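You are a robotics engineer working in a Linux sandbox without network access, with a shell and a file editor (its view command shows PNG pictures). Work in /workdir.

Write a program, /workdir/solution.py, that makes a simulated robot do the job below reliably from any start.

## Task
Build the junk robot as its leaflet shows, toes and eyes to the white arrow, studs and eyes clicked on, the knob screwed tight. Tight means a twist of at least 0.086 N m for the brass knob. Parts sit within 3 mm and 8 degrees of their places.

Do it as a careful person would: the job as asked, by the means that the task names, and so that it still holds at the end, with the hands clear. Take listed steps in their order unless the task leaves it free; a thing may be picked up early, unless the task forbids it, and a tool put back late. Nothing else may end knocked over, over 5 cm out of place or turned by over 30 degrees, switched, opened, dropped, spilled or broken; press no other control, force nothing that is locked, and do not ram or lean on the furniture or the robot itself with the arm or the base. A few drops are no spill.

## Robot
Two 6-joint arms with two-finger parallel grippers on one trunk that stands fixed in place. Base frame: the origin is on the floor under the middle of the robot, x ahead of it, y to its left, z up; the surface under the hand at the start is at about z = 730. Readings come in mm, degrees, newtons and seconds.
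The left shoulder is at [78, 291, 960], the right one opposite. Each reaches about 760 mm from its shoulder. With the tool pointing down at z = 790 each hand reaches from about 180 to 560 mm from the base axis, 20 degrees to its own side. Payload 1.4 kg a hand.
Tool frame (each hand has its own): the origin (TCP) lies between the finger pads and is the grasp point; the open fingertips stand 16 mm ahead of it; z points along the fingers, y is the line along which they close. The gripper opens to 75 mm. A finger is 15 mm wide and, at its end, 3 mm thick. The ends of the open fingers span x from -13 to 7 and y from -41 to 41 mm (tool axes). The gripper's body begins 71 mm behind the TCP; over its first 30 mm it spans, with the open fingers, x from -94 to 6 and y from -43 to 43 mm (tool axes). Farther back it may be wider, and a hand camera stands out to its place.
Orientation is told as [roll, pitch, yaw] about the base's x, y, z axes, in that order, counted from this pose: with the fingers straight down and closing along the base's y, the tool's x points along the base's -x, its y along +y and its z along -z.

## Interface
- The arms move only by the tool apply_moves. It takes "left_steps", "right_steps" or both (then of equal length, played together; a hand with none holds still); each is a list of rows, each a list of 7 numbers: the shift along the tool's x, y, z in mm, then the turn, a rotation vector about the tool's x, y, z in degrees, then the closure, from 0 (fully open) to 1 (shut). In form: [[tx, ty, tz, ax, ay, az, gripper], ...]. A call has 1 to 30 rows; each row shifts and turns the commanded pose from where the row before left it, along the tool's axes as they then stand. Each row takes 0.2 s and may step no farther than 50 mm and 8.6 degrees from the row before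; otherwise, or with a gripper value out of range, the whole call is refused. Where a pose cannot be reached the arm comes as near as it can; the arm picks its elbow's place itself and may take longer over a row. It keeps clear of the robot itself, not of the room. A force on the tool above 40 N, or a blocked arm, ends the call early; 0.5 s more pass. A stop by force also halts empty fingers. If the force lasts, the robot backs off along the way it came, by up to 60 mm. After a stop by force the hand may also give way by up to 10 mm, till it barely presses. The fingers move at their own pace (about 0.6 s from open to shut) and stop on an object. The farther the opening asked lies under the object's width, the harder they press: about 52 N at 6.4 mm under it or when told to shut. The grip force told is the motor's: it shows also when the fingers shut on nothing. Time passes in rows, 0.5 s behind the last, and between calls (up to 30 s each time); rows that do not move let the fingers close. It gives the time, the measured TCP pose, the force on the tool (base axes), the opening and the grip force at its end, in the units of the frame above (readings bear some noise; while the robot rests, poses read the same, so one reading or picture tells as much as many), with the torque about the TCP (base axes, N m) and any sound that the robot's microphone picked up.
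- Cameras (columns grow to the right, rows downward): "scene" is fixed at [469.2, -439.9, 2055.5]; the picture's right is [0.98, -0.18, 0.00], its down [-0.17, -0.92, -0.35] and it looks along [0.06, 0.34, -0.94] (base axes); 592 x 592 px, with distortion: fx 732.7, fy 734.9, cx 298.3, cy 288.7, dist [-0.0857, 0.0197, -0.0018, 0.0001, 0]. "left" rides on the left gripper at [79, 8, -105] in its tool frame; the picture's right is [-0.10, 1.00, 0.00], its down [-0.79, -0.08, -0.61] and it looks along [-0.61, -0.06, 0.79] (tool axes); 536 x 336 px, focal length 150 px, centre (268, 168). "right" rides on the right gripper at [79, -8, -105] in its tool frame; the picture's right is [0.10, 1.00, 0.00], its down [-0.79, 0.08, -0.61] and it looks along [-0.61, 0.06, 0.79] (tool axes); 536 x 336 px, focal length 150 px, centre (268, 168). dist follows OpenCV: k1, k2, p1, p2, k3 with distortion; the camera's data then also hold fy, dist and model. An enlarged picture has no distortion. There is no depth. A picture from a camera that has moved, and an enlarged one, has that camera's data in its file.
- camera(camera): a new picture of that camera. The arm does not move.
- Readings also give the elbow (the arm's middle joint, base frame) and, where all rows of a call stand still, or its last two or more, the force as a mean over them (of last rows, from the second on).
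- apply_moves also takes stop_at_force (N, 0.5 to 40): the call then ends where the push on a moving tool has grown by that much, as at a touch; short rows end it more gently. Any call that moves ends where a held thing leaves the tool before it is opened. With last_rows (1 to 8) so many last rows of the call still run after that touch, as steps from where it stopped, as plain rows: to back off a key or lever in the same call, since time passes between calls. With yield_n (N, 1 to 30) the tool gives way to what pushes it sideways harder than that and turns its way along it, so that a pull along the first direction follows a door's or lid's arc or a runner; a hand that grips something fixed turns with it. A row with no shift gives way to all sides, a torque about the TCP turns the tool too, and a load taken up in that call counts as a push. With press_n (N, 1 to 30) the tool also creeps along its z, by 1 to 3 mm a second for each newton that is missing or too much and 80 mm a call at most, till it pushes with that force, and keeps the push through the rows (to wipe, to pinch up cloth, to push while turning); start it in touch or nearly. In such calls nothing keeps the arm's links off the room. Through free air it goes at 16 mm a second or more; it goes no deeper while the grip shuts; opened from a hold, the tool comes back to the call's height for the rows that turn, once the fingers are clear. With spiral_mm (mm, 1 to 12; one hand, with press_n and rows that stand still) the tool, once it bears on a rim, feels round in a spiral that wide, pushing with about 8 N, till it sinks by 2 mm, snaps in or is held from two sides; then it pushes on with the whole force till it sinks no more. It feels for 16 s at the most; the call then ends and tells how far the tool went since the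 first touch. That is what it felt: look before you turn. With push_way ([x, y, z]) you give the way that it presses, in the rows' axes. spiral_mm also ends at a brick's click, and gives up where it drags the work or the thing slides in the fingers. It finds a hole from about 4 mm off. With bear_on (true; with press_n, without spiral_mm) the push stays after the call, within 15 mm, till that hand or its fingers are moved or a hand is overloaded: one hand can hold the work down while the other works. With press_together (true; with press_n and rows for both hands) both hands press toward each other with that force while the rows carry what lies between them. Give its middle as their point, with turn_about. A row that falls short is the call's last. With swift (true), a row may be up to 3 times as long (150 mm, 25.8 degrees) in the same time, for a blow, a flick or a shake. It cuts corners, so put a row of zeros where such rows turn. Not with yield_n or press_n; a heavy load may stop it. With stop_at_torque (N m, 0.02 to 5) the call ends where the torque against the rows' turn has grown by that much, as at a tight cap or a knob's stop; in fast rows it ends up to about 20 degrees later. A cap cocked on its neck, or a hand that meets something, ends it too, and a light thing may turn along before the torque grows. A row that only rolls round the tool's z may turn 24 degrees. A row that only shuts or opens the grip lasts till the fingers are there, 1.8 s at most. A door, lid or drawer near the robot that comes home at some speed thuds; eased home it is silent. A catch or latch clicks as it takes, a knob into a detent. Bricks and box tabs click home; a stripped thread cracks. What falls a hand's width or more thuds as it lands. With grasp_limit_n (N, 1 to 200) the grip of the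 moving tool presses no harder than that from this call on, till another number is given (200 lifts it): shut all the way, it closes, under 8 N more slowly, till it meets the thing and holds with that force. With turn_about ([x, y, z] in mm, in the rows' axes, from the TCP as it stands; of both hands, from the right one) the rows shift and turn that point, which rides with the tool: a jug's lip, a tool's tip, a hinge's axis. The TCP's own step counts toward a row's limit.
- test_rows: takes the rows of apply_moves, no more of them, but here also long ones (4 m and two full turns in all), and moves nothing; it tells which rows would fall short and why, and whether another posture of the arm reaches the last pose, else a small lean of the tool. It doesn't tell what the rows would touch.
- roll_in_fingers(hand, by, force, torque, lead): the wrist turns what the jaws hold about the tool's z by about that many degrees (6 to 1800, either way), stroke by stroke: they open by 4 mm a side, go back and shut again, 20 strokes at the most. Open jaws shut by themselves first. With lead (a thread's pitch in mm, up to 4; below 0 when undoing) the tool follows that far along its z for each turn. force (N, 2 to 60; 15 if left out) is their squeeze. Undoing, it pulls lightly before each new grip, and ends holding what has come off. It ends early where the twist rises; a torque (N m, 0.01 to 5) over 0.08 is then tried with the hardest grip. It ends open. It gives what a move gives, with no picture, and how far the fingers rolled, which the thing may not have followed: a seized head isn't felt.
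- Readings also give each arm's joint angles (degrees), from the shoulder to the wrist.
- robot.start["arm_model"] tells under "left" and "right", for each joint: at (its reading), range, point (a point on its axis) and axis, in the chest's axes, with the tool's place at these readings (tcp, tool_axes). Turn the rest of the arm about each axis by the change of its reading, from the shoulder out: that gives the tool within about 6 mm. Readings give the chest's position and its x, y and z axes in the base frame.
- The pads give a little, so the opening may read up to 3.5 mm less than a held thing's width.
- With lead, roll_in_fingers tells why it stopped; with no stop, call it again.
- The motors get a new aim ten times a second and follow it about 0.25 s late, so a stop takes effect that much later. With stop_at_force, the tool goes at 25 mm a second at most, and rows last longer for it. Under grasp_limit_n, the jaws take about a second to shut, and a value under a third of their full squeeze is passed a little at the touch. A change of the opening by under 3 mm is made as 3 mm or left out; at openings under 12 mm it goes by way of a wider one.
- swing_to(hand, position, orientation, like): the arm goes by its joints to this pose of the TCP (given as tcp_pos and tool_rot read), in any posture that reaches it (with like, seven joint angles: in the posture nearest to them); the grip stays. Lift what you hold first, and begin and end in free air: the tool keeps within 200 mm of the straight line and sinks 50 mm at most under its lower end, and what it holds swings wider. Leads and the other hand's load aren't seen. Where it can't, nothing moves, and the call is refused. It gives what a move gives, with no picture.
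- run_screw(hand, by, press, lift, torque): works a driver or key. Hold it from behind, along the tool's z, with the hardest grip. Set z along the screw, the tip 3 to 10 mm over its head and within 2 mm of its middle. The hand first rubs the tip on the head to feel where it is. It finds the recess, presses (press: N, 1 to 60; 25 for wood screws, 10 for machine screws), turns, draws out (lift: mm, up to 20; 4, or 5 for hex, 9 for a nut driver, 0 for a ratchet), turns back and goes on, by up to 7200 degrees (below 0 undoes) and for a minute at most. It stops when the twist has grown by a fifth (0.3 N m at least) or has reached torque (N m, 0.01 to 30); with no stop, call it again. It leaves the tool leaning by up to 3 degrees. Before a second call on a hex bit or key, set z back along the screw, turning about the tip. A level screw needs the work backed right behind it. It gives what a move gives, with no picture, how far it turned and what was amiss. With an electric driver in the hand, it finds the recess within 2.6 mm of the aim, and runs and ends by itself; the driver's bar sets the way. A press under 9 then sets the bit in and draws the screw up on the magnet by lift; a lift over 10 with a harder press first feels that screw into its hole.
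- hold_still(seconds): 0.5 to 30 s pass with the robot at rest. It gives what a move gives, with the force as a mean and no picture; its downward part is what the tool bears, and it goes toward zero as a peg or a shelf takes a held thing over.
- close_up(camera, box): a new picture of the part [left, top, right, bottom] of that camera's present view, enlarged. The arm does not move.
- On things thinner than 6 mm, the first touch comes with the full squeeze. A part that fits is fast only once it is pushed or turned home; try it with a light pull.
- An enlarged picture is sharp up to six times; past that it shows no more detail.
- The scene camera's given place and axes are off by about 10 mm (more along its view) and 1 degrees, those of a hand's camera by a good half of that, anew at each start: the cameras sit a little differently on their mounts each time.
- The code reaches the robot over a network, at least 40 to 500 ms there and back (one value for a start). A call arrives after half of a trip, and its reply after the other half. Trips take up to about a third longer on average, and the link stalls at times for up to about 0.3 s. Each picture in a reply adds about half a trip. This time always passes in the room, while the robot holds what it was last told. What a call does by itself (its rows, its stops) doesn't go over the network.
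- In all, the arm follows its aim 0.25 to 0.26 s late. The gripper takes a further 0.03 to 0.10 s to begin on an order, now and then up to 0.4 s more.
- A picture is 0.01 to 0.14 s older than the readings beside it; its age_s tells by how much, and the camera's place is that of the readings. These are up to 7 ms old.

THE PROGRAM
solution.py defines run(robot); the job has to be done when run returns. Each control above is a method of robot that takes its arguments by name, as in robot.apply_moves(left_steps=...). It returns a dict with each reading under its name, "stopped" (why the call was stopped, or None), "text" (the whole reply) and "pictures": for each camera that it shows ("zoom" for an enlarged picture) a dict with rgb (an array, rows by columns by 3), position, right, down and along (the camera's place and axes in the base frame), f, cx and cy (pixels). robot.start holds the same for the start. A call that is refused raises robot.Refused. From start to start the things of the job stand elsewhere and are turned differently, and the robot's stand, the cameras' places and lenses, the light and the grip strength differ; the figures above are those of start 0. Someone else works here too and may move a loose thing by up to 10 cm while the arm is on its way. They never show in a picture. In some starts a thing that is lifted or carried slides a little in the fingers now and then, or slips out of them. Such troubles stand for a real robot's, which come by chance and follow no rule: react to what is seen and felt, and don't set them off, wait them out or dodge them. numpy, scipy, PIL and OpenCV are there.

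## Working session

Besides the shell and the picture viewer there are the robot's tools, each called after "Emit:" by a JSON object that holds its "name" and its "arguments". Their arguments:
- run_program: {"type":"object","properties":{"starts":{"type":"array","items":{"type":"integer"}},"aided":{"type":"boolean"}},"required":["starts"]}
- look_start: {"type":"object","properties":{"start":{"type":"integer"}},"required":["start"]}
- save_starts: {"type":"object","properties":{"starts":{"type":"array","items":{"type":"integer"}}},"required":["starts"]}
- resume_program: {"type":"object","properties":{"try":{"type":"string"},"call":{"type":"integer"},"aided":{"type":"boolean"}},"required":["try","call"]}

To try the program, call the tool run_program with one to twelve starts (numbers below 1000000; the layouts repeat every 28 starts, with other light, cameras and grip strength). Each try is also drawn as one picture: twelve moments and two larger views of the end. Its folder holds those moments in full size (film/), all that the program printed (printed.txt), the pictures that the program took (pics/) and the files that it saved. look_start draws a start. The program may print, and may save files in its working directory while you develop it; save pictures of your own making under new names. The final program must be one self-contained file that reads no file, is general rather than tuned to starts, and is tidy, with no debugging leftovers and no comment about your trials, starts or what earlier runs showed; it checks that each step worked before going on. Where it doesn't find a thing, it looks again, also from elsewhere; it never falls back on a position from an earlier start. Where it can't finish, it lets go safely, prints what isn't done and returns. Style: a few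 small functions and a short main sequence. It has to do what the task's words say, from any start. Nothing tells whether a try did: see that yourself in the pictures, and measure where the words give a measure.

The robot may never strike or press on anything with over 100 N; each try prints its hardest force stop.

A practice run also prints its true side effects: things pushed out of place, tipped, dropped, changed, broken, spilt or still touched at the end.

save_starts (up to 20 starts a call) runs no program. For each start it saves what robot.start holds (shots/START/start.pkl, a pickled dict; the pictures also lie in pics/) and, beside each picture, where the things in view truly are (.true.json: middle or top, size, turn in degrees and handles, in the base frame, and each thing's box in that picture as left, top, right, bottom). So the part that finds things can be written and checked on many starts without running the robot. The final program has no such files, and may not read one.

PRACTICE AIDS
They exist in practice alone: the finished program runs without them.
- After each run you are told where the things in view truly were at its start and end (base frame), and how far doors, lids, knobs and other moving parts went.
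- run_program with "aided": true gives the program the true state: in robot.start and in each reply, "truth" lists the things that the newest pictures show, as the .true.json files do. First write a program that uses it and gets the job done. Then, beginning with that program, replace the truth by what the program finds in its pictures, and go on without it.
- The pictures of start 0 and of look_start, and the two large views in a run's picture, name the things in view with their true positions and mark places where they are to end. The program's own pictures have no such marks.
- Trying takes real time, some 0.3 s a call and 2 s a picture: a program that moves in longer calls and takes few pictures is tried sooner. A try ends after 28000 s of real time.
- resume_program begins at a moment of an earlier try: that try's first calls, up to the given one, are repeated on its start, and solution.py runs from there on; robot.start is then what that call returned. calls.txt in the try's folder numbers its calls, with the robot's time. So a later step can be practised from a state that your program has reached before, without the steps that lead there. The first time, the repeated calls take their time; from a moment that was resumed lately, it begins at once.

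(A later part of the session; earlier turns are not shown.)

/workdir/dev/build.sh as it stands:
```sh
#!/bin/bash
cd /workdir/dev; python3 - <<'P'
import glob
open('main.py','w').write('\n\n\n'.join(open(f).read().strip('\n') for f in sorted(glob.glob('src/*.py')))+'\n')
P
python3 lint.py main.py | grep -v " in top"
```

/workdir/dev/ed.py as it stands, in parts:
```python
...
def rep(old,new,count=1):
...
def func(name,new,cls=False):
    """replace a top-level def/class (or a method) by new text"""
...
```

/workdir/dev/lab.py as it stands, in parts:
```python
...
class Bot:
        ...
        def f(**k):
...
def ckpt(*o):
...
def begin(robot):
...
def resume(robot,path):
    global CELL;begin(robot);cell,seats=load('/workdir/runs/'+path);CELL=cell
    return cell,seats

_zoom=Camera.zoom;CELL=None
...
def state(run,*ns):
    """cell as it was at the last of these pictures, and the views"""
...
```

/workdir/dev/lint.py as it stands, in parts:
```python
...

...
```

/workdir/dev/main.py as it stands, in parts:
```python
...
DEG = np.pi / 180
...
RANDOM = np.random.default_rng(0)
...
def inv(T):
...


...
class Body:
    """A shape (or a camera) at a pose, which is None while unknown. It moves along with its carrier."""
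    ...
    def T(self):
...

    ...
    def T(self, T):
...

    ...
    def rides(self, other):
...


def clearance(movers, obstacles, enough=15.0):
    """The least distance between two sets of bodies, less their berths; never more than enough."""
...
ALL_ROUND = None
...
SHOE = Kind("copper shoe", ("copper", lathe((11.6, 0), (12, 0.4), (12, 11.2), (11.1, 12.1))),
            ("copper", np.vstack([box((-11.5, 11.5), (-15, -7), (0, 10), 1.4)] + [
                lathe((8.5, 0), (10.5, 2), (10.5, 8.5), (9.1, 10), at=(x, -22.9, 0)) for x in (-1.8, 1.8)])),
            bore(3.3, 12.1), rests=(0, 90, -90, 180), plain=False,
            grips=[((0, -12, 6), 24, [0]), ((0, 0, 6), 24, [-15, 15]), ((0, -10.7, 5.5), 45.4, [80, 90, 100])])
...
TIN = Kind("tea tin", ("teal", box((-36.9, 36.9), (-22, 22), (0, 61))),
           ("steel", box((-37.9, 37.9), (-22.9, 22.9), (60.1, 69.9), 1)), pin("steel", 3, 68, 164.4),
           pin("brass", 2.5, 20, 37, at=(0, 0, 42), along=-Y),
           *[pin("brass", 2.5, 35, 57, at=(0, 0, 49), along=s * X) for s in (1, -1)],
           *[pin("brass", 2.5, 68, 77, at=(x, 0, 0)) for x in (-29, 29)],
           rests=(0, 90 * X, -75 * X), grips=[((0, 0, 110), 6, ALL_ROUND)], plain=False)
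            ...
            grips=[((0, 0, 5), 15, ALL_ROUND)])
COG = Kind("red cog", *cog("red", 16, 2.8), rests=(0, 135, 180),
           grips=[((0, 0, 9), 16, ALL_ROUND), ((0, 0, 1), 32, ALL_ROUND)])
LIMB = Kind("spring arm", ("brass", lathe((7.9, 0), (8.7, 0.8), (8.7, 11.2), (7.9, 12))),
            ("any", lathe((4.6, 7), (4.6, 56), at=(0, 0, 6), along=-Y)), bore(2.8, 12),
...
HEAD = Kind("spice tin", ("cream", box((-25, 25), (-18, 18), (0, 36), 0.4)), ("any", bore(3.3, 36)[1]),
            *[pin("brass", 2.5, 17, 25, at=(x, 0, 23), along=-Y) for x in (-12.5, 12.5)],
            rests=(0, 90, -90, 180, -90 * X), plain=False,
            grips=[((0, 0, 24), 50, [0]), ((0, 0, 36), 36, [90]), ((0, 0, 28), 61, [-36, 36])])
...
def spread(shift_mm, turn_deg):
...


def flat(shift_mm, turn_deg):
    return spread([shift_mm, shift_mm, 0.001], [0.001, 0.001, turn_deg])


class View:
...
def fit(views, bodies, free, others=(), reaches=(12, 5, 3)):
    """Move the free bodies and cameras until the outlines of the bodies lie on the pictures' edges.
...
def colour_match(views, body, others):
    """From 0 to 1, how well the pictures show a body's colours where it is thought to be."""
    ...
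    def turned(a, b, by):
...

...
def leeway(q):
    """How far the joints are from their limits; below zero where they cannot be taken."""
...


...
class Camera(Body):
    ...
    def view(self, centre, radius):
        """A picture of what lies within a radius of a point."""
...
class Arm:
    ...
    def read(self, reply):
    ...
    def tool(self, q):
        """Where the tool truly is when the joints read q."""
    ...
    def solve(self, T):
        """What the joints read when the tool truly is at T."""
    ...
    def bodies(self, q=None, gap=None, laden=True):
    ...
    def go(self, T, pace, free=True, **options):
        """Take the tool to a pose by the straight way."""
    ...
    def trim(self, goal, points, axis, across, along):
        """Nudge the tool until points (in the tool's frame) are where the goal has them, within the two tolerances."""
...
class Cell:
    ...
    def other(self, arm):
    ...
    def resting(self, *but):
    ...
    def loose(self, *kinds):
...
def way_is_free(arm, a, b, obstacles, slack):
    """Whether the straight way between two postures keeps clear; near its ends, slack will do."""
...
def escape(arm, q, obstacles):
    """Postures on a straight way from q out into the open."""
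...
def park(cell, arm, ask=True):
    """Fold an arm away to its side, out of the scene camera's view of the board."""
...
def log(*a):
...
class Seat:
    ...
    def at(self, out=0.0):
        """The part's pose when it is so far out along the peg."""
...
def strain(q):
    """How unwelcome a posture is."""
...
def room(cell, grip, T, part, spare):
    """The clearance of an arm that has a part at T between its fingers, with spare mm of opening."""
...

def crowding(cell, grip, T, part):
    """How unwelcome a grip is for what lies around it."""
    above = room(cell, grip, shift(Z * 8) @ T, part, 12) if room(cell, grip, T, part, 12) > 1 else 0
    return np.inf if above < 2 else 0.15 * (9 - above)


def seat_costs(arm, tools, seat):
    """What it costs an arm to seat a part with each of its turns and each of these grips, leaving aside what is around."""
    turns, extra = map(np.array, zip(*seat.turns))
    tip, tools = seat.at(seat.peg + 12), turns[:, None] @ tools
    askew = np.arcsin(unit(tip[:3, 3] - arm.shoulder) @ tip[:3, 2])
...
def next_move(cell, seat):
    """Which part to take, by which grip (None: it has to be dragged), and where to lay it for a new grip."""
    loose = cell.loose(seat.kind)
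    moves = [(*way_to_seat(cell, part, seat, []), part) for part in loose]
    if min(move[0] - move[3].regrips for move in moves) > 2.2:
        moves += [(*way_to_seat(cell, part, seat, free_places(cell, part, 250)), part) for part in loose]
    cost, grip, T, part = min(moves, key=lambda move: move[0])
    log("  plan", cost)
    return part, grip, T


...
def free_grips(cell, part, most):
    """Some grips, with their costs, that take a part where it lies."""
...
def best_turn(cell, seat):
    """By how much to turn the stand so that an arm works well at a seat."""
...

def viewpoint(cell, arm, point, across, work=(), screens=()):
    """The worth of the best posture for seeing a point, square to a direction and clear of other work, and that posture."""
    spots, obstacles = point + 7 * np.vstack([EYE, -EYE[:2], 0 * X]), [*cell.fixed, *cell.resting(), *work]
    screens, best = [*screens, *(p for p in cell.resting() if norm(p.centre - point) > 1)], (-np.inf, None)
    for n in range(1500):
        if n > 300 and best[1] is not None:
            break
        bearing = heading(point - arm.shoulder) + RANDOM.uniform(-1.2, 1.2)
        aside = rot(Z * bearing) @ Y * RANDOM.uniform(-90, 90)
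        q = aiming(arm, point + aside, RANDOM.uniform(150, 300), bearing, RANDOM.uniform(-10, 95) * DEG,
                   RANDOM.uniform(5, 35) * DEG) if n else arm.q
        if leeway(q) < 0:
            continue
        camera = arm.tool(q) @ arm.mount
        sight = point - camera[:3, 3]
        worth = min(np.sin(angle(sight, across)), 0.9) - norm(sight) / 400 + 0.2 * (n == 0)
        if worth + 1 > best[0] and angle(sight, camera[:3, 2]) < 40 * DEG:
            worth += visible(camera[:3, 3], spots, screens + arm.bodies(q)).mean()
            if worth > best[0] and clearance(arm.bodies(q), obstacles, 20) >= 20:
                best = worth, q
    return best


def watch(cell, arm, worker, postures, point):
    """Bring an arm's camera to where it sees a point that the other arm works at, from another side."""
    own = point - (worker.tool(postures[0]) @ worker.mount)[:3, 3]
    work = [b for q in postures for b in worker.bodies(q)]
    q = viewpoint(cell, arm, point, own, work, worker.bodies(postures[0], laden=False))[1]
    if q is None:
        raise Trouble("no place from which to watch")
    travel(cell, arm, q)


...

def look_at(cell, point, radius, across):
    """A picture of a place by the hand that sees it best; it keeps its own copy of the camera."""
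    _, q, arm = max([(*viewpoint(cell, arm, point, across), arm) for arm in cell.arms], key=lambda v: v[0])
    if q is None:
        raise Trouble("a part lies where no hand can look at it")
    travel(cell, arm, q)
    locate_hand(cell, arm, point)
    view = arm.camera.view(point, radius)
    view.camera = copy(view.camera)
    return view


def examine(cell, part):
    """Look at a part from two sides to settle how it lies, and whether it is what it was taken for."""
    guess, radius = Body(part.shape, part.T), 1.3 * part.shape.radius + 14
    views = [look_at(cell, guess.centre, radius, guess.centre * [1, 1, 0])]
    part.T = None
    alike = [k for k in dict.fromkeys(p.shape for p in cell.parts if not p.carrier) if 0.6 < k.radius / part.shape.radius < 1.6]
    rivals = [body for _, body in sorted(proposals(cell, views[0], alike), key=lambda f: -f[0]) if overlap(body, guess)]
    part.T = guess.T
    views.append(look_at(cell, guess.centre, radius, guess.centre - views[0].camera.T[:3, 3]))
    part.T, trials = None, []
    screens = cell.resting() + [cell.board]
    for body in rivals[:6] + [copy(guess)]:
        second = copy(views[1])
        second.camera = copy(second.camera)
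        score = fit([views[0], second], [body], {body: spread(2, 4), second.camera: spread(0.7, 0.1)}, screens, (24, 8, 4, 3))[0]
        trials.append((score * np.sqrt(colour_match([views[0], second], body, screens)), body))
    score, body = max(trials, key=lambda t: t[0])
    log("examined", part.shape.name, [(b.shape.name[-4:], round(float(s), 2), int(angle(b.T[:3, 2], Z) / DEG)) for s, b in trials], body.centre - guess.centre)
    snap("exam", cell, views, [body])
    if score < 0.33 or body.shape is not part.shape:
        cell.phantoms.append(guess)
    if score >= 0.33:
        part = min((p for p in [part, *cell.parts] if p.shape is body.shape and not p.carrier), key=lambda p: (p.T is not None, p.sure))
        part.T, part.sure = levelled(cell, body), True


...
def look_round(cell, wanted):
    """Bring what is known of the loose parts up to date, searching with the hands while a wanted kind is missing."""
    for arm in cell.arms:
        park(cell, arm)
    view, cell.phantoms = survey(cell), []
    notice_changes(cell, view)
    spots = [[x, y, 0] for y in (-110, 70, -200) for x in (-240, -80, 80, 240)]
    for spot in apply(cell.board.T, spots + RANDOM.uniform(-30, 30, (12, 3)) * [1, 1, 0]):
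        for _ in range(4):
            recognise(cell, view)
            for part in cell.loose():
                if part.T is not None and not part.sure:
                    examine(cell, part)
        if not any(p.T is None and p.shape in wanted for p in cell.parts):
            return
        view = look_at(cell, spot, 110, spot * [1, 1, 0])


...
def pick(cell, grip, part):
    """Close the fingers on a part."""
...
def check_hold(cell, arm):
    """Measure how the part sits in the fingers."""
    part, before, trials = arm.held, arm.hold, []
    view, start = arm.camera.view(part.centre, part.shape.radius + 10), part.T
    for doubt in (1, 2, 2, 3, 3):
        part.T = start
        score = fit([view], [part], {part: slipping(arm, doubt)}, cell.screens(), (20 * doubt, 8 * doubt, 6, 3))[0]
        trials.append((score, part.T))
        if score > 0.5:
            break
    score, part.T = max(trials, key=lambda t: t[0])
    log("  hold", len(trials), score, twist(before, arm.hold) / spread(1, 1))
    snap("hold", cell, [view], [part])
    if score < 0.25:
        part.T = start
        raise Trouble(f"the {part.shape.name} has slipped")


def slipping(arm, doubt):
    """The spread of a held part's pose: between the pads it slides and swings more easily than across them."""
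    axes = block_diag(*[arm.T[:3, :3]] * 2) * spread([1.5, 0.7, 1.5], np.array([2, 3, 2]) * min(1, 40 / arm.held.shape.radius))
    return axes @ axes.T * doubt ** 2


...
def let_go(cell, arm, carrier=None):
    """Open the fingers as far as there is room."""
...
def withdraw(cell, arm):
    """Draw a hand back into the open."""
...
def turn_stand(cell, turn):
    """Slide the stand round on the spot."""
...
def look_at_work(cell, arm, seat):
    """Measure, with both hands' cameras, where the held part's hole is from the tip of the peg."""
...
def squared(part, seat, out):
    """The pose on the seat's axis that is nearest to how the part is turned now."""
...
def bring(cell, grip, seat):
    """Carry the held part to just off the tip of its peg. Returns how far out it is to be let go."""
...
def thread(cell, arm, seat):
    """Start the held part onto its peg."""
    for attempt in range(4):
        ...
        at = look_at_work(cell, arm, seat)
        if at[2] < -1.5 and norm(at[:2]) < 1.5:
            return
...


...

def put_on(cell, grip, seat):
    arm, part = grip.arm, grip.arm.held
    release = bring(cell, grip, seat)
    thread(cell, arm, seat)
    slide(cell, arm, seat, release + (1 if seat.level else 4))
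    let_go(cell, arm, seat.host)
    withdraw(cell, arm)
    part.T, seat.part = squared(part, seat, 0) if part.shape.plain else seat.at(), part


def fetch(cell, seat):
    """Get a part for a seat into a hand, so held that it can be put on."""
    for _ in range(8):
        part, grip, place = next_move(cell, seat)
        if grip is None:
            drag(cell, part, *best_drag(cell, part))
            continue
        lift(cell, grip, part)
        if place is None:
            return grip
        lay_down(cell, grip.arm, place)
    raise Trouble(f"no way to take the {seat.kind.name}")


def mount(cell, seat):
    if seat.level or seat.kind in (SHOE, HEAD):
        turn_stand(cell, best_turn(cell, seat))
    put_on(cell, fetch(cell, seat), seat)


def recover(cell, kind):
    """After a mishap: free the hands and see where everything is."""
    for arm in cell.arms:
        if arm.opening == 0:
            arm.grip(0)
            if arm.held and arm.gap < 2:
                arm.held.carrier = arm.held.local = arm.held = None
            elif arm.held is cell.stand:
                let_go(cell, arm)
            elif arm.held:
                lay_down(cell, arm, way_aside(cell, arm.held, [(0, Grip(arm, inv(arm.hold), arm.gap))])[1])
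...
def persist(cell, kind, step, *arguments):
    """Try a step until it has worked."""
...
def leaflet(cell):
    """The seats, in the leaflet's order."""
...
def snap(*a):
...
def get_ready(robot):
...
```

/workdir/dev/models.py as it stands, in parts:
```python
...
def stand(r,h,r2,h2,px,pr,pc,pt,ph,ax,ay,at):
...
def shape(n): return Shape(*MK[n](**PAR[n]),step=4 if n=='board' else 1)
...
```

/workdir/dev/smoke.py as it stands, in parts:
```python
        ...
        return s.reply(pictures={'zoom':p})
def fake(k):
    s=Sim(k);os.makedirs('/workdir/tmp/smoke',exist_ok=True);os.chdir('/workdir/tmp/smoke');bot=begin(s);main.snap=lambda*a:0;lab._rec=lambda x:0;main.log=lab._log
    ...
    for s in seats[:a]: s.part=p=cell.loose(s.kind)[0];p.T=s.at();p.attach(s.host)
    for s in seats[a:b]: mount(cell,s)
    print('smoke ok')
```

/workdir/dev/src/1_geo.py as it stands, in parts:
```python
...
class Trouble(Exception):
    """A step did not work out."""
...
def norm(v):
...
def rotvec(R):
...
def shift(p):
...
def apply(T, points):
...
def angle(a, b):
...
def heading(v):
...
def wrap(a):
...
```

```bash
cd /workdir/dev; python3 - <<'P'
from ed import *
rep('''rests=(0, 135, 180),
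           grips=[((0, 0, 9), 16, ALL_ROUND), ((0, 0, 1), 32, ALL_ROUND)])
HEAD''','''rests=(0, 135, 180),
              grips=[((0, 0, 9), 16, ALL_ROUND), ((0, 0, 1), 34, ALL_ROUND)])
HEAD''')
rep('''def flat(shift_mm''','''def spread_in(T, shift_mm, turn_deg):
    """The covariance of a spread that is given along the axes of T."""
    axes = block_diag(T[:3, :3], T[:3, :3]) * spread(shift_mm, turn_deg)
    return axes @ axes.T


def flat(shift_mm''')
func('slipping','''
def slipping(arm, doubt):
    """The spread of a held part's pose: between the pads it slides and swings more easily than across them."""
    return spread_in(arm.T, [1.5, 0.7, 1.5], np.array([2, 3, 2]) * min(1, 40 / arm.held.shape.radius)) * doubt ** 2
''')
rep('''    _, q, arm = max([(*viewpoint(cell, arm, point, across), arm) for arm in cell.arms], key=lambda v: v[0])''',
'''    choices = [(*viewpoint(cell, arm, point, across, screens=cell.other(arm).bodies()), arm) for arm in cell.arms]
    _, q, arm = max(choices, key=lambda c: c[0])''')
func('crowding','''
def crowding(cell, grip, T, part):
    """How unwelcome a grip is for what lies around it."""
    gaps = []
    for height in (0, 8, 25):
        gaps.append(room(cell, grip, shift(Z * height) @ T, part, 12))
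        if gaps[-1] < len(gaps):
            return np.inf
    return 0.15 * (9 - gaps[1])
''')
func('put_on','''
def put_on(cell, grip, seat):
    release = bring(cell, grip, seat)
    thread(cell, grip.arm, seat)
    seat.part = grip.arm.held
    slide(cell, grip.arm, seat, release)


def misfit(cell, seat):
    """Look at the part on a seat: how far out along the peg it is, and by how much it is turned."""
    part, trials = seat.part, []
    built = [p for p in cell.resting(part) if p.rides(cell.stand)]
    for outs in ([0], np.arange(0, seat.peg + 2, 4)):
        middle, across, views = apply(seat.at(np.mean(outs)), part.shape.centre), seat.at()[:3, 2], []
        for _ in range(2):
            views.append(look_at(cell, middle, part.shape.radius + 18 + max(outs) / 2, across, part))
            across = middle - views[-1].camera.T[:3, 3]
            fit(views[-1:], built, {views[-1].camera: spread(0.6, 0.15)}, [part], (10, 5, 3))
        for out in outs:
            body = Body(part.shape, squared(part, seat, out) if part.shape.plain else seat.at(out))
            free = {body: spread_in(body.T, [0.3, 0.3, 1.5], [1, 1, 5])} | {view.camera: spread(0.2, 0.03) for view in views}
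            score = fit(views, [body] + built, free, reaches=(18, 6, 3))[0]
            trials.append((score * np.sqrt(colour_match(views, body, built)), body.T))
        score, part.T = max(trials, key=lambda t: t[0])
        off = inv(seat.at()) @ part.T
        log("  seat", score, off[:3, 3], rotvec(off[:3, :3]) / DEG)
        snap("seat", cell, views, [part] + built)
        if score > 0.33:
            return off[2, 3], 0 if part.shape.plain else heading(off[:, 0])
    part.carrier = part.local = seat.part = None
    raise Trouble(f"the {seat.kind.name} is not on its peg")


def adjust(cell, seat):
    """Take hold of a part on its peg again and move it home."""
    grips = free_grips(cell, seat.part, 6)
    if not grips:
        raise Trouble(f"the {seat.kind.name} cannot be reached on its peg")
    grip = min(grips, key=lambda g: g[0])[1]
    pick(cell, grip, seat.part)
    slide(cell, grip.arm, seat, 0)
''')
func('slide','''
def slide(cell, arm, seat, release):
    """Move the held part along its peg until it is no farther out than that, and leave it there."""
    out = release + (1 if seat.level else 5)
    try:
        for beyond in (4, 8, 12):
            arm.go(squared(arm.held, seat, out - beyond) @ inv(arm.hold), 6, free=False)
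            if look_at_work(cell, arm, seat)[2] + seat.peg < out:
                break
        if not seat.kind.swing and seat.kind is not TIN:
            arm.trim(seat.at() @ inv(arm.hold), apply(arm.hold, [20 * X, -20 * X]), Z, 0.8, 100)
    finally:
        let_go(cell, arm, seat.host)
    withdraw(cell, arm)
''')
func('mount','''
def mount(cell, seat):
    """Bring a part onto a seat and see to it that it is home."""
    if not seat.part:
        if seat.level or seat.kind in (SHOE, HEAD):
            turn_stand(cell, best_turn(cell, seat))
        put_on(cell, fetch(cell, seat), seat)
    for _ in range(3):
        out, turn = misfit(cell, seat)
        if out < 1.5 and abs(turn) < 4.5 * DEG:
            return
        adjust(cell, seat)
    raise Trouble(f"the {seat.kind.name} is not home")
''')
rep('''def viewpoint(cell, arm, point, across, work=(), screens=()):''','''def viewpoint(cell, arm, point, across, screens, work=()):''')
rep('''    screens, best = [*screens, *(p for p in cell.resting() if norm(p.centre - point) > 1)], (-np.inf, None)
''','''    best = -np.inf, None
''')
rep("viewpoint(cell, arm, point, own, work, worker.bodies(postures[0], laden=False))","viewpoint(cell, arm, point, own, cell.resting() + worker.bodies(postures[0], laden=False), work)")
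rep("def look_at(cell, point, radius, across):","def look_at(cell, point, radius, across, part=None):")
rep("screens=cell.other(arm).bodies()), arm)","cell.resting(part) + cell.other(arm).bodies()), arm)")
rep("guess.centre * [1, 1, 0])]","guess.centre * [1, 1, 0], part)]")
rep("guess.centre - views[0].camera.T[:3, 3]))","guess.centre - views[0].camera.T[:3, 3], part))")
rep('''    loose = cell.loose(seat.kind)
''','''    loose = [part for part in cell.loose(seat.kind) if part.sure]
    if not loose:
        raise Trouble(f"no {seat.kind.name} is in sight")
''')
rep('''        park(cell, arm)
    return cell''','''        park(cell, arm)
    look_round(cell, [part.shape for part in cell.parts])
    return cell''')
P
./build.sh; cat > ../solution.py <<'P'
import sys; sys.path.insert(0,'/workdir/dev')
from lab import *
def run(robot):
  try:
    cell=get_ready(begin(robot));seats=leaflet(cell);ckpt(cell,seats)
    w=wrap(heading(cell.arms[1].shoulder-cell.stand.centre)-heading(-cell.stand.T[:,1]));turn_stand(cell,w*(abs(w)>.3))
    for s in seats[:7]:
        persist(cell,s.kind,mount,s);ckpt(cell,seats)
  except Exception: traceback.print_exc(limit=-4,file=sys.stdout)
  print(' '*1500)
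P
python3 - <<'P'
s=open('t_plan.py').read()
s=s.replace("  return cell\n","  for p in cell.parts: p.sure=True\n  return cell\n")
open('t_plan.py','w').write(s)
s=open('smoke.py').read()
s=s.replace("    for s in seats[a:b]: mount(cell,s)","    cell.parts[5].sure=False;look_round(cell,[SHOE])\n    for s in seats[a:b]: mount(cell,s)\n    adjust(cell,s)")
open('smoke.py','w').write(s)
P
time python3 smoke.py 0 0 1 2>&1 | tail -40
```

```text
#23 examined china bead [('bead', 0.61, 0), ('bead', 0.19, 88), ('bead', 0.18, 94), ('bead', 0.62, 179)] [-0.15 -0.59  0.75]
#23   best turn 0.44 0.0
#23   plan 0.39
#23 take copper shoe right lean 30.0 [319.    -8.   748.15]
#29   sees 0.65 0.88 [-0.43 -0.5   0.   -0.    0.    0.02]
#31   sees 0.65 0.88 [-0.3  -0.33  0.   -0.    0.    0.04]
#32   trim 0 [ 0.06 -0.05  0.  ]
#33   gap 25.59 24.0 [0 0 0]
#35   hold 1 0.5 [ 0.47 -0.06 -0.8  -0.08  0.15  0.29]
#35   mounting 0.17 0.0
#41   hold 1 0.6 [ 0.47 -0.06 -0.78  0.04  0.1   0.13]
#45   work [0.68 0.69] [-0.79 -0.83 13.91] [-0.15 -0.19  0.  ] [0 0 0]
#55   trim 10 [-0.59 -0.37 -2.29]
#57   work [0.66 0.69] [ 0.46  3.46 15.37] [-0.06 -1.39  0.  ] [0 0 0]
#57   trim 0 [-0.35 -0.23 -0.82]
#60   work [0.66 0.68] [ 0.01 -1.32 -7.54] [-1.81  0.31  0.  ] [0 0 0]
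#64   hold 5 0.17 [-4.12 -1.57 -4.13 10.52 14.58  0.88]
Traceback (most recent call last):
  File "/workdir/dev/smoke.py", line 41, in <module>
    for s in seats[a:b]: mount(cell,s)
                         ~~~~~^^^^^^^^
  File "/workdir/dev/main.py", line 1815, in mount
    put_on(cell, fetch(cell, seat), seat)
    ~~~~~~^^^^^^^^^^^^^^^^^^^^^^^^^^^^^^^
  File "/workdir/dev/main.py", line 1758, in put_on
    slide(cell, grip.arm, seat, release)
    ~~~~~^^^^^^^^^^^^^^^^^^^^^^^^^^^^^^^
  File "/workdir/dev/main.py", line 1745, in slide
    if look_at_work(cell, arm, seat)[2] + seat.peg < out:
       ~~~~~~~~~~~~^^^^^^^^^^^^^^^^^
  File "/workdir/dev/main.py", line 1673, in look_at_work
    check_hold(cell, arm)
    ~~~~~~~~~~^^^^^^^^^^^
  File "/workdir/dev/main.py", line 1580, in check_hold
    raise Trouble(f"the {part.shape.name} has slipped")
main.Trouble: the copper shoe has slipped
real	0m4.208s
user	0m4.017s
sys	0m0.158s
```

```bash
cd /workdir/dev; python3 - <<'P'
s=open('smoke.py').read()
s=s.replace("def fake(k):","""_fit=main.fit
def fit(views,bodies,free,*a,**k):
    L=[b.local for b in free];r=_fit(views,bodies,free,*a,**k)
    if sys._getframe(1).f_code.co_name in('proposals','examine'): return r
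    for b,l in zip(free,L): b.local=l
    return np.maximum(r,.9)
main.fit=fit
_cm=main.colour_match
main.colour_match=lambda *a:_cm(*a) if sys._getframe(1).f_code.co_name in('credit','examine') else max(_cm(*a),.5)
def fake(k):""")
open('smoke.py','w').write(s)
P
time python3 smoke.py 0 0 7 2>&1 | tail -12
```

```text
  File "/workdir/dev/smoke.py", line 50, in <module>
    for s in seats[a:b]: mount(cell,s)
                         ~~~~~^^^^^^^^
  File "/workdir/dev/main.py", line 1815, in mount
    put_on(cell, fetch(cell, seat), seat)
    ~~~~~~^^^^^^^^^^^^^^^^^^^^^^^^^^^^^^^
  File "/workdir/dev/main.py", line 1756, in put_on
    thread(cell, grip.arm, seat)
    ~~~~~~^^^^^^^^^^^^^^^^^^^^^^
  File "/workdir/dev/main.py", line 1736, in thread
    raise Trouble(f"the {seat.kind.name} does not go onto its peg")
main.Trouble: the copper shoe does not go onto its peg
real	0m9.285s
user	0m9.070s
sys	0m0.166s
```

```bash
cd /workdir/dev; python3 smoke.py 0 0 7 2>&1 | grep -v "^ " | tail -32
```

```text
#80   sees 0.9 0.88 [0. 0. 0. 0. 0. 0.]
#81   trim 0 [-0. -0. -0.]
#82   gap 24.06 24.0 [0 0 0]
#84   hold 1 0.9 [ 0.  0. -0. -0. -0.  0.]
#87   hold 1 0.9 [ 0.  0. -0. -0.  0. -0.]
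#88   laid [ 0.  0. -1.  0. -0. -0.] [0 0 0]
#91   sees 0.9 0.88 [0. 0. 0. 0. 0. 0.]
#91   plan 0.51
#91 take copper shoe right lean 37.5 [322.94   4.62 748.15]
#98   sees 0.9 0.89 [0. 0. 0. 0. 0. 0.]
#100   sees 0.9 0.88 [0. 0. 0. 0. 0. 0.]
#101   trim 0 [-0.  0.  0.]
#102   gap 25.58 24.0 [0 0 0]
#104   hold 1 0.9 [-0. -0. -0.  0.  0.  0.]
#104   mounting 0.19 0.0
#109   hold 1 0.9 [-0.  0.  0. -0. -0. -0.]
#113   work [0.9 0.9] [-0.43  0.09 12.  ] [ 0. -0.  0.] [0 0 0]
#116   trim 3 [-0.24 -0.2  -2.08]
#118   work [0.9 0.9] [ 0.49  2.69 13.39] [ 0.29 -0.61  0.  ] [0 0 0]
#118   trim 0 [-0.03 -0.06 -0.77]
#121   work [0.9 0.9] [-0.34 -1.62 -7.54] [-0.91  1.17  0.  ] [0 0 0]
#124   work [0.9 0.9] [ 0.42  2.35 11.58] [ 0.19 -0.46  0.  ] [0 0 0]
#124   trim 0 [-0.03 -0.06 -0.74]
#127   work [0.9 0.9] [-0.34 -1.63 -7.58] [-0.92  1.17  0.  ] [0 0 0]
#130   work [0.9 0.9] [ 0.42  2.35 11.58] [ 0.19 -0.46  0.  ] [0 0 0]
#130   trim 0 [-0.03 -0.06 -0.74]
#133   work [0.9 0.9] [-0.34 -1.63 -7.58] [-0.92  1.17  0.  ] [0 0 0]
#136   work [0.9 0.9] [ 0.42  2.35 11.58] [ 0.19 -0.46  0.  ] [0 0 0]
#136   trim 0 [-0.03 -0.06 -0.74]
#139   work [0.9 0.9] [-0.34 -1.63 -7.58] [-0.92  1.17  0.  ] [0 0 0]
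Traceback (most recent call last):
main.Trouble: the copper shoe does not go onto its peg
```

```bash
cd /workdir/dev; python3 - <<'P'
from ed import *
rep("if at[2] < -1.5 and norm(at[:2]) < 1.5:","if at[2] < -1.5 and norm(at[:2]) < 1.2 - at[2] / 5:")
P
./build.sh; python3 smoke.py 0 0 7 2>&1 | tail -12
```

```text
  File "/workdir/dev/main.py", line 1468, in look_at
    travel(cell, arm, q)
    ~~~~~~^^^^^^^^^^^^^^
  File "/workdir/dev/main.py", line 849, in travel
    park(cell, other, ask=False)
    ~~~~^^^^^^^^^^^^^^^^^^^^^^^^
  File "/workdir/dev/main.py", line 866, in park
    travel(cell, arm, goal, ask)
    ~~~~~~^^^^^^^^^^^^^^^^^^^^^^
  File "/workdir/dev/main.py", line 852, in travel
    raise Trouble(f"no free way for the {arm.side} arm")
main.Trouble: no free way for the right arm
```

```bash
cd /workdir/dev; python3 smoke.py 0 0 7 2>&1 | grep -v "^ " | tail -22; cat > t5.py <<'P'
from lab import *
n=max(int(f[:-4]) for f in os.listdir('/workdir/tmp/smoke/st') if time.time()-os.path.getmtime('/workdir/tmp/smoke/st/'+f)<60)
cell,v=state('../tmp/smoke',n)
for a in cell.arms:
    print(n,a.side,a.q/DEG,a.gap,[round(clearance([b],cell.fixed+cell.resting()),1) for b in a.bodies()],clearance(a.bodies(),cell.other(a).bodies()),len(escape(a,a.q,cell.fixed+cell.resting()+cell.other(a).bodies())))
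P
python3 t5.py
```

```text
#295   work [0.9 0.9] [ 2.46  0.6  12.9 ] [-0.3 -0.5  0. ] [0 0 0]
#295   trim 0 [ 0.14 -0.04 -0.77]
#298   work [0.9 0.9] [-1.85 -0.52 -7.52] [ 0.81  1.37 -0.  ] [0 0 0]
#301   work [0.9 0.9] [  0.01  -0.03 -37.2 ] [-0. -0.  0.] [0 0 0]
#308   seat 0.72 [0. 0. 0.] [  0.   0. -30.]
#308   plan 1.45
#308 take tea tin left lean -30.0 [414.  258.  824.2]
#312   sees 0.9 0.94 [0. 0. 0. 0. 0. 0.]
#314   sees 0.9 0.93 [0. 0. 0. 0. 0. 0.]
#315   trim 0 [-0.  0.  0.]
#316   gap 5.8 6 [0 0 0]
#318   hold 1 0.9 [ 0.  0. -0. -0.  0.  0.]
#318   mounting 1.13 0.0
#322   hold 1 0.9 [ 0. -0. -0. -0. -0.  0.]
#326   work [0.9 0.9] [ 0.15 -0.36 12.19] [-0.09  0.03  0.  ] [0 0 0]
#332   trim 6 [-0.37 -0.11 -1.17]
#334   work [0.9 0.9] [ 2.57  1.6  12.38] [-0.12 -0.54  0.  ] [0 0 0]
#334   trim 0 [-0.34 -0.12 -1.05]
#337   work [0.9 0.9] [-1.5  -0.54 -7.47] [ 0.55  1.6  -0.  ] [0 0 0]
#340   work [0.9 0.9] [ -0.09   0.2  -23.3 ] [ 0.05 -0.02  0.  ] [0 0 0]
Traceback (most recent call last):
main.Trouble: no free way for the right arm
347 left [ -13.93   48.82  -35.02   68.28  -28.98 -105.99] 23.79555495773471 [15.0, 15.0, 15.0, 15.0, 15.0, 15.0, 15.0] 8.82432618150444 3
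347 right [ 56.3   45.41 -14.48  16.25 -80.72  46.8 ] 33.77254638454691 [15.0, 15.0, 15.0, 15.0, 15.0, 15.0, 15.0] 8.307410980165127 2
```

```bash
cd /workdir/dev; python3 - <<'P'
from ed import *
func('route','''
def step_aside(arm, q, attempt):
    """A posture near q: at first one straight above it, later also one drawn in or shifted at random."""
    choice = RANDOM.integers(3) * (attempt > 7)
    if choice == 1:
        drawn_in = np.r_[q[0], RANDOM.uniform([-60, -10, 0], [0, 40, 60]) * DEG, q[4:] * RANDOM.uniform(0.5, 1)]
        return q + RANDOM.uniform(0.1, 1) * (drawn_in - q)
    way = RANDOM.normal(0, 45, 3) if choice else Z * RANDOM.uniform(20, min(50 + 25 * attempt, 240))
    return arm.solve(shift(way) @ arm.tool(q))


def route(arm, start, goal, obstacles):
    """Joint waypoints from one posture to another around the obstacles, or None. Ways grow from both ends until they meet."""
    def branch(path):
        return path, clearance(arm.bodies(path[-1]), obstacles) - 2

    def joins(a, b):
        return way_is_free(arm, a[0][-1], b[0][-1], obstacles, (a[1], b[1]))

    trees = [branch([start])], [branch([goal])]
    if joins(trees[0][0], trees[1][0]):
        return [goal]
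    for attempt in range(500):
        own, other = trees[attempt % 2], trees[1 - attempt % 2]
        parent = own[RANDOM.integers(len(own)) * (attempt > 20)]
        new = branch(parent[0] + [step_aside(arm, parent[0][-1], attempt)])
        if leeway(new[0][-1]) > 0 and new[1] >= min(12, parent[1]) and joins(parent, new):
            own.append(new)
            for partner in other[:1] + other[1:][-2:]:
                if joins(new, partner):
                    return (new[0] + partner[0][::-1])[::1 - attempt % 2 * 2][1:]
    return None
''')
rep('''    choices = [(*viewpoint(cell, arm, point, across, cell.resting(part) + cell.other(arm).bodies()), arm) for arm in cell.arms]
''','''    choices = [(*viewpoint(cell, arm, point, across, cell.resting(part) + other.bodies(), other.bodies()), arm)
               for arm, other in (cell.arms, cell.arms[::-1])]
''')
rep("worth = min(np.sin(angle(sight, across)), 0.9) - norm(sight) / 400 + 0.2 * (n == 0)","worth = min(np.sin(angle(sight, across)), 0.9) - norm(sight) / 400 - (0.2 + 0.15 * strain(q)) * (n > 0)")
P
./build.sh; time python3 smoke.py 0 0 7 2>&1 | tail -12
```

```text
#321   trim 6 [-0.37 -0.11 -1.17]
#323   work [0.9 0.9] [ 2.57  1.6  12.38] [-0.12 -0.54  0.  ] [0 0 0]
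#323   trim 0 [-0.34 -0.12 -1.05]
#326   work [0.9 0.9] [-1.5  -0.54 -7.47] [ 0.55  1.6  -0.  ] [0 0 0]
#329   work [0.9 0.9] [ -0.09   0.2  -23.3 ] [ 0.05 -0.02  0.  ] [0 0 0]
#337   seat 0.8 [0. 0. 0.] [0. 0. 0.]
#341   sees 0.9 0.9 [0. 0. 0. 0. 0. 0.]
#343   sees 0.9 0.92 [0. 0. 0. 0. 0. 0.]
#344   trim 0 [-0.04 -0.08 -0.  ]
#345   gap 5.8 6 [0 0 0]
#348   work [0.9 0.9] [  0.01   0.1  -23.07] [-0.01 -0.01  0.  ] [0 0 0]
smoke ok
real	0m31.076s
user	0m30.298s
sys	0m0.308s
```

Emit:
{"name": "run_program", "arguments": {"starts": [0,1,4,5,9]}}

```text
start 0: the program ran to its end; ended at 531 s after 325 calls; force stops 0; side effects: none; picture: runs/019_start0/film.png
truly, at the start (base frame, mm): iron stand middle [527.0, 32.0, 791.0], turned -45.0 degrees; copper shoe middle [354.0, 74.0, 748.0], turned 114.0 degrees; red cotton reel middle [620.0, -73.0, 758.0], turned -46.0 degrees; china bead middle [343.0, -118.0, 737.0], turned -143.0 degrees; copper shoe middle [319.0, -8.0, 748.0], turned -26.0 degrees; red cotton reel middle [400.0, -66.0, 758.0], turned 38.0 degrees; china bead middle [450.0, -124.0, 749.0], turned -87.0 degrees; tea tin middle [414.0, 258.0, 824.0], turned 136.0 degrees; spring arm middle [553.0, -69.0, 748.0], turned 131.0 degrees; spring arm middle [739.0, -52.0, 748.0], turned -161.0 degrees; red cog middle [395.0, 45.0, 748.0], turned 138.0 degrees; collar cog middle [426.0, 122.0, 748.0], turned -45.0 degrees; spice tin middle [660.0, 7.0, 760.0], turned -45.0 degrees; bell dome middle [370.0, 175.0, 753.0], turned -45.0 degrees; blue bead middle [482.0, 124.0, 749.0], turned -31.0 degrees; shoulder stud middle [269.0, 78.0, 748.0], turned -45.0 degrees
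truly, at the end (base frame, mm): 
9.03] [ 0.05 -0.17 -0.  ] [-1.6 -0.4 -0.7]
#320   seat 0.55 [ 0.29  0.22 -0.28] [-0.29  0.13 62.67]
== ckpt 320 clock 515 cpu 48 real 413
#320   plan 0.35
#320 take china bead left lean 22.5 [ 331.25 -117.36  737.1 ]
#325 gone china bead [ 331.25 -117.36  737.1 ] 0.0
Traceback (most recent call last):
  File "/workdir/dev/main.py", line 489, in surface
    rows = rows[visible(eye, apply(body.T, rows[:, :3]), {body, *others})]
                ~~~~~~~^^^^^^^^^^^^^^^^^^^^^^^^^^^^^^^^^^^^^^^^^^^^^^^^^^
  File "/workdir/dev/main.py", line 381, in visible
    i = np.flatnonzero(passes(eye, rays, lengths, body.centre, body.shape.radius) & seen)
                                                  ^^^^^^^^^^^
  File "/workdir/dev/main.py", line 193, in centre
    return apply(self.T, self.shape.centre)
  File "/workdir/dev/main.py", line 54, in apply
    return np.asarray(points) @ T[:3, :3].T + T[:3, 3]
                                ~^^^^^^^^
TypeError: 'NoneType' object is not subscriptable

start 1: the program ran to its end; ended at 596 s after 271 calls; force stops 0; side effects: none; picture: runs/019_start1/film.png
truly, at the start (base frame, mm): iron stand middle [456.0, 103.0, 791.0], turned -45.0 degrees; copper shoe middle [550.0, 166.0, 748.0], turned 138.0 degrees; red cotton reel middle [238.0, 90.0, 758.0], turned 51.0 degrees; china bead middle [478.0, -51.0, 749.0], turned 33.0 degrees; copper shoe middle [327.0, -57.0, 747.0], turned 157.0 degrees; red cotton reel middle [495.0, 208.0, 758.0], turned -95.0 degrees; china bead middle [342.0, 83.0, 749.0], turned 34.0 degrees; tea tin middle [357.0, 313.0, 824.0], turned 129.0 degrees; spring arm middle [633.0, 27.0, 748.0], turned -45.0 degrees; spring arm middle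 [668.0, -8.0, 748.0], turned -45.0 degrees; red cog middle [262.0, 189.0, 748.0], turned 113.0 degrees; collar cog middle [411.0, 209.0, 748.0], turned 57.0 degrees; spice tin middle [589.0, 77.0, 760.0], turned -45.0 degrees; bell dome middle [299.0, 245.0, 753.0], turned -45.0 degrees; blue bead middle [255.0, 7.0, 740.0], turned 158.0 degrees; shoulder stud middle [384.0, 32.0, 748.0], turned 15.0 degrees
truly, at the end (base frame, mm): iron stand middle [456.0, 102.0, 791.0], turned -45.0 degrees; copper shoe middle [435.0, 108.0, 764.0], turned -44.0 degrees; red cotton reel middle [316.0, 138.0, 758.0], turned 52.0 degrees; china bead middle [478.0, -51.0, 749.0], turned 33.0 degrees; copper shoe middle [327.0, -57.0, 746.0], turned 157.0 degrees; red cotton reel middle [495.0, 208.0, 758.0], turned -95.0 degrees; china bead middle [342.0, 83.0, 749.0], turned 34.0 degrees; tea tin middle [357.0, 313.0, 824.0], turned 129.0 degrees; spring arm middle [633.0, 27.0, 748.0], turned -45.0 degrees; spring arm middle [668.0, -8.0, 748.0], turned -45.0 degrees; red cog middle [262.0, 189.0, 748.0], turned 113.0 degrees; collar cog middle [411.0, 209.0, 748.0], turned 57.0 degrees; spice tin middle [589.0, 77.0, 760.0], turned -45.0 degrees; bell dome middle [299.0, 245.0, 753.0], turned -45.0 degrees; blue bead middle [255.0, 7.0, 740.0], turned 158.0 degrees; shoulder stud middle [384.0, 32.0, 748.0], turned 15.0 degrees
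 0 [-0.08 -0.3  -0.82]
#245   work [0.65 0.72] [-0.39  0.06 -6.54] [-0.15  2.65  0.  ] [-0.1  0.6 -0.8]
#248   work [0.67 0.71] [  0.32  -0.24 -65.5 ] [-0.74 -0.44 -0.  ] [ 0.3  1.3 -0.9]
#248   trim 0 [ -0.15   0.3  -16.99]
#256   seat 0.51 [ 0.06 -0.29 -0.39] [ 0.4  -0.03  1.07]
== ckpt 256 clock 569 cpu 71 real 390
#256   best turn 0.44 0.0
copper shoe: no copper shoe is in sight
#270 found copper shoe 0.48 [332.28 -56.05 745.34] 166.73 False
Traceback (most recent call last):
  File "/workdir/dev/main.py", line 646, in call
    reply = getattr(self.robot, control)(**arguments)
  File "/workdir/dev/lab.py", line 10, in f
    s.n+=1;r=getattr(s._r,name)(**k);s.clock=r.get('clock',s.clock);s.last=r
             ~~~~~~~~~~~~~~~~~~^^^^^
Refused: row 10 steps farther than a row can; nothing moved

start 4: the program ran to its end; ended at 274 s after 146 calls; force stops 0; side effects: none; picture: runs/019_start4/film.png
truly, at the start (base frame, mm): iron stand middle [437.0, 185.0, 791.0], turned -132.0 degrees; copper shoe middle [416.0, -75.0, 747.0], turned 129.0 degrees; red cotton reel middle [262.0, 177.0, 758.0], turned -144.0 degrees; china bead middle [355.0, 119.0, 749.0], turned 2.0 degrees; copper shoe middle [437.0, -5.0, 748.0], turned 80.0 degrees; red cotton reel middle [294.0, 75.0, 758.0], turned -126.0 degrees; china bead middle [578.0, 39.0, 749.0], turned -60.0 degrees; tea tin middle [382.0, 351.0, 824.0], turned -45.0 degrees; spring arm middle [649.0, 3.0, 744.0], turned -82.0 degrees; spring arm middle [525.0, 94.0, 748.0], turned -130.0 degrees; red cog middle [459.0, 66.0, 748.0], turned -134.0 degrees; collar cog middle [356.0, 264.0, 748.0], turned -45.0 degrees; spice tin middle [589.0, 148.0, 760.0], turned -45.0 degrees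; bell dome middle [299.0, 316.0, 753.0], turned -45.0 degrees; blue bead middle [268.0, 243.0, 749.0], turned -134.0 degrees; shoulder stud middle [198.0, 219.0, 748.0], turned -45.0 degrees
truly, at the end (base frame, mm): iron stand middle [437.0, 185.0, 791.0], turned -132.0 degrees; copper shoe middle [416.0, -75.0, 747.0], turned 129.0 degrees; red cotton reel middle [262.0, 177.0, 758.0], turned -144.0 degrees; china bead middle [355.0, 119.0, 749.0], turned 2.0 degrees; copper shoe middle [437.0, -5.0, 748.0], turned 80.0 degrees; red cotton reel middle [294.0, 75.0, 758.0], turned -126.0 degrees; china bead middle [578.0, 39.0, 749.0], turned -60.0 degrees; tea tin middle [382.0, 351.0, 824.0], turned -45.0 degrees; spring arm middle [649.0, 3.0, 744.0], turned -82.0 degrees; spring arm middle [525.0, 94.0, 748.0], turned -130.0 degrees; red cog middle [459.0, 66.0, 748.0], turned -134.0 degrees; collar cog middle [356.0, 264.0, 748.0], turned -45.0 degrees; spice tin middle [589.0, 148.0, 760.0], turned -45.0 degrees; bell dome middle [299.0, 316.0, 753.0], turned -45.0 degrees; blue bead middle [268.0, 243.0, 749.0], turned -134.0 degrees; shoulder stud middle [198.0, 219.0, 748.0], turned -45.0 degrees
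 examined eye [('eye', 0.1, 93), ('eye', 0.1, 89), ('bead', 0.04, 5), ('bead', 0.11, 95), ('bead', 0.12, 88), ('eye', 0.33, 90)] [-0.05  1.03 -0.19]
#144 found copper shoe 0.43 [ 423.68 -115.34  740.65] 156.57 False
#146 gone copper shoe [ 423.68 -115.34  740.65] 0.0
Traceback (most recent call last):
  File "/workdir/dev/main.py", line 489, in surface
    rows = rows[visible(eye, apply(body.T, rows[:, :3]), {body, *others})]
                ~~~~~~~^^^^^^^^^^^^^^^^^^^^^^^^^^^^^^^^^^^^^^^^^^^^^^^^^^
  File "/workdir/dev/main.py", line 381, in visible
    i = np.flatnonzero(passes(eye, rays, lengths, body.centre, body.shape.radius) & seen)
                                                  ^^^^^^^^^^^
  File "/workdir/dev/main.py", line 193, in centre
    return apply(self.T, self.shape.centre)
  File "/workdir/dev/main.py", line 54, in apply
    return np.asarray(points) @ T[:3, :3].T + T[:3, 3]
                                ~^^^^^^^^
TypeError: 'NoneType' object is not subscriptable

start 5: the program ran to its end; ended at 158 s after 98 calls; force stops 0; side effects: none; picture: runs/019_start5/film.png
truly, at the start (base frame, mm): iron stand middle [436.0, 101.0, 791.0], turned -5.0 degrees; copper shoe middle [312.0, 159.0, 748.0], turned -158.0 degrees; red cotton reel middle [342.0, 194.0, 758.0], turned 137.0 degrees; china bead middle [324.0, -68.0, 741.0], turned -45.0 degrees; copper shoe middle [368.0, -9.0, 748.0], turned 136.0 degrees; red cotton reel middle [409.0, -40.0, 758.0], turned -137.0 degrees; china bead middle [593.0, -78.0, 749.0], turned 72.0 degrees; tea tin middle [382.0, 280.0, 824.0], turned -45.0 degrees; spring arm middle [544.0, -158.0, 747.0], turned 81.0 degrees; spring arm middle [660.0, 35.0, 748.0], turned 145.0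 degrees; red cog middle [242.0, 47.0, 748.0], turned 126.0 degrees; collar cog middle [567.0, -17.0, 748.0], turned 41.0 degrees; spice tin middle [589.0, 77.0, 760.0], turned -45.0 degrees; bell dome middle [299.0, 245.0, 753.0], turned -45.0 degrees; blue bead middle [474.0, -29.0, 749.0], turned 151.0 degrees; shoulder stud middle [247.0, 115.0, 748.0], turned -70.0 degrees
truly, at the end (base frame, mm): iron stand middle [436.0, 101.0, 791.0], turned -5.0 degrees; copper shoe middle [312.0, 159.0, 748.0], turned -158.0 degrees; red cotton reel middle [342.0, 194.0, 758.0], turned 137.0 degrees; china bead middle [324.0, -68.0, 741.0], turned -45.0 degrees; copper shoe middle [368.0, -9.0, 748.0], turned 136.0 degrees; red cotton reel middle [409.0, -48.0, 758.0], turned -138.0 degrees; china bead middle [593.0, -78.0, 749.0], turned 72.0 degrees; tea tin middle [382.0, 280.0, 824.0], turned -45.0 degrees; spring arm middle [544.0, -158.0, 747.0], turned 81.0 degrees; spring arm middle [660.0, 35.0, 748.0], turned 146.0 degrees; red cog middle [242.0, 47.0, 748.0], turned 126.0 degrees; collar cog middle [567.0, -17.0, 748.0], turned 41.0 degrees; spice tin middle [589.0, 77.0, 760.0], turned -45.0 degrees; bell dome middle [299.0, 245.0, 753.0], turned -45.0 degrees; blue bead middle [474.0, -29.0, 749.0], turned 151.0 degrees; shoulder stud middle [247.0, 115.0, 748.0], turned -70.0 degrees
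7 -0.01 -0.    0.01]
#77 right sight 1 0.68 [-0.1  -0.48 -1.68 -0.01  0.    0.  ]
#77 [-4.8  -7.01  0.75] [ 1.33  0.39 -0.19 -1.12 -1.39  0.43  0.    0.16 -0.65  2.8   4.66  0.  ] [ 0.37  0.21 -0.38] [-0.06 -0.14 -0.02]
#98 gone spring arm [666.68  53.87 780.33] 0.02
Traceback (most recent call last):
  File "/workdir/dev/main.py", line 489, in surface
    rows = rows[visible(eye, apply(body.T, rows[:, :3]), {body, *others})]
                ~~~~~~~^^^^^^^^^^^^^^^^^^^^^^^^^^^^^^^^^^^^^^^^^^^^^^^^^^
  File "/workdir/dev/main.py", line 381, in visible
    i = np.flatnonzero(passes(eye, rays, lengths, body.centre, body.shape.radius) & seen)
                                                  ^^^^^^^^^^^
  File "/workdir/dev/main.py", line 193, in centre
    return apply(self.T, self.shape.centre)
  File "/workdir/dev/main.py", line 54, in apply
    return np.asarray(points) @ T[:3, :3].T + T[:3, 3]
                                ~^^^^^^^^
TypeError: 'NoneType' object is not subscriptable

start 9: the program ran to its end; ended at 156 s after 82 calls; force stops 0; side effects: none; picture: runs/019_start9/film.png
truly, at the start (base frame, mm): iron stand middle [444.0, 118.0, 791.0], turned -44.0 degrees; copper shoe middle [233.0, 34.0, 745.0], turned -37.0 degrees; red cotton reel middle [392.0, 197.0, 758.0], turned -131.0 degrees; china bead middle [226.0, 135.0, 749.0], turned 162.0 degrees; copper shoe middle [499.0, -132.0, 748.0], turned 91.0 degrees; red cotton reel middle [342.0, -115.0, 743.0], turned 136.0 degrees; china bead middle [298.0, 143.0, 749.0], turned -46.0 degrees; tea tin middle [366.0, 294.0, 824.0], turned -44.0 degrees; spring arm middle [430.0, -45.0, 748.0], turned -21.0 degrees; spring arm middle [659.0, 23.0, 748.0], turned 143.0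 degrees; red cog middle [508.0, 21.0, 748.0], turned -23.0 degrees; collar cog middle [313.0, 207.0, 748.0], turned -20.0 degrees; spice tin middle [578.0, 95.0, 760.0], turned -44.0 degrees; bell dome middle [284.0, 258.0, 753.0], turned -44.0 degrees; blue bead middle [273.0, 12.0, 749.0], turned -75.0 degrees; shoulder stud middle [264.0, 104.0, 748.0], turned 163.0 degrees
truly, at the end (base frame, mm): iron stand middle [444.0, 118.0, 791.0], turned -44.0 degrees; copper shoe middle [233.0, 34.0, 745.0], turned -37.0 degrees; red cotton reel middle [392.0, 197.0, 758.0], turned -131.0 degrees; china bead middle [226.0, 135.0, 749.0], turned 162.0 degrees; copper shoe middle [499.0, -132.0, 748.0], turned 91.0 degrees; red cotton reel middle [342.0, -115.0, 743.0], turned 136.0 degrees; china bead middle [298.0, 143.0, 749.0], turned -46.0 degrees; tea tin middle [366.0, 294.0, 824.0], turned -44.0 degrees; spring arm middle [430.0, -45.0, 748.0], turned -21.0 degrees; spring arm middle [659.0, 23.0, 748.0], turned 143.0 degrees; red cog middle [508.0, 21.0, 748.0], turned -23.0 degrees; collar cog middle [313.0, 207.0, 748.0], turned -20.0 degrees; spice tin middle [578.0, 95.0, 760.0], turned -44.0 degrees; bell dome middle [284.0, 258.0, 753.0], turned -44.0 degrees; blue bead middle [273.0, 12.0, 749.0], turned -75.0 degrees; shoulder stud middle [264.0, 104.0, 748.0], turned 163.0 degrees
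0.   -0.  ]
#71 right sight 1 0.66 [ 4.77 -1.16 -4.76 -0.   -0.01 -0.01]
#73 right sight 1 0.7 [ 2.17 -1.63 -2.78 -0.   -0.    0.01]
#75 right sight 4 0.43 [-1.42 -8.3  -1.77 -0.01  0.04 -0.02]
#77 right sight 4 0.35 [-2.   -6.58 -6.84 -0.    0.05 -0.03]
#79 right sight 1 0.67 [-5.74 -6.48 -5.39  0.02 -0.02 -0.  ]
#79 [39.82 16.93 -4.52] [ 0.09  0.18  0.84  5.12 -1.59 -2.37  0.   -0.74 -1.36  6.17  2.88  0.  ] [0.78 1.04 0.5 ] [ 0.05 -0.35 -0.17]
Traceback (most recent call last):
  File "/workdir/dev/main.py", line 646, in call
    reply = getattr(self.robot, control)(**arguments)
  File "/workdir/dev/lab.py", line 10, in f
    s.n+=1;r=getattr(s._r,name)(**k);s.clock=r.get('clock',s.clock);s.last=r
             ~~~~~~~~~~~~~~~~~~^^^^^
Refused: row 5 steps farther than a row can; nothing moved
```

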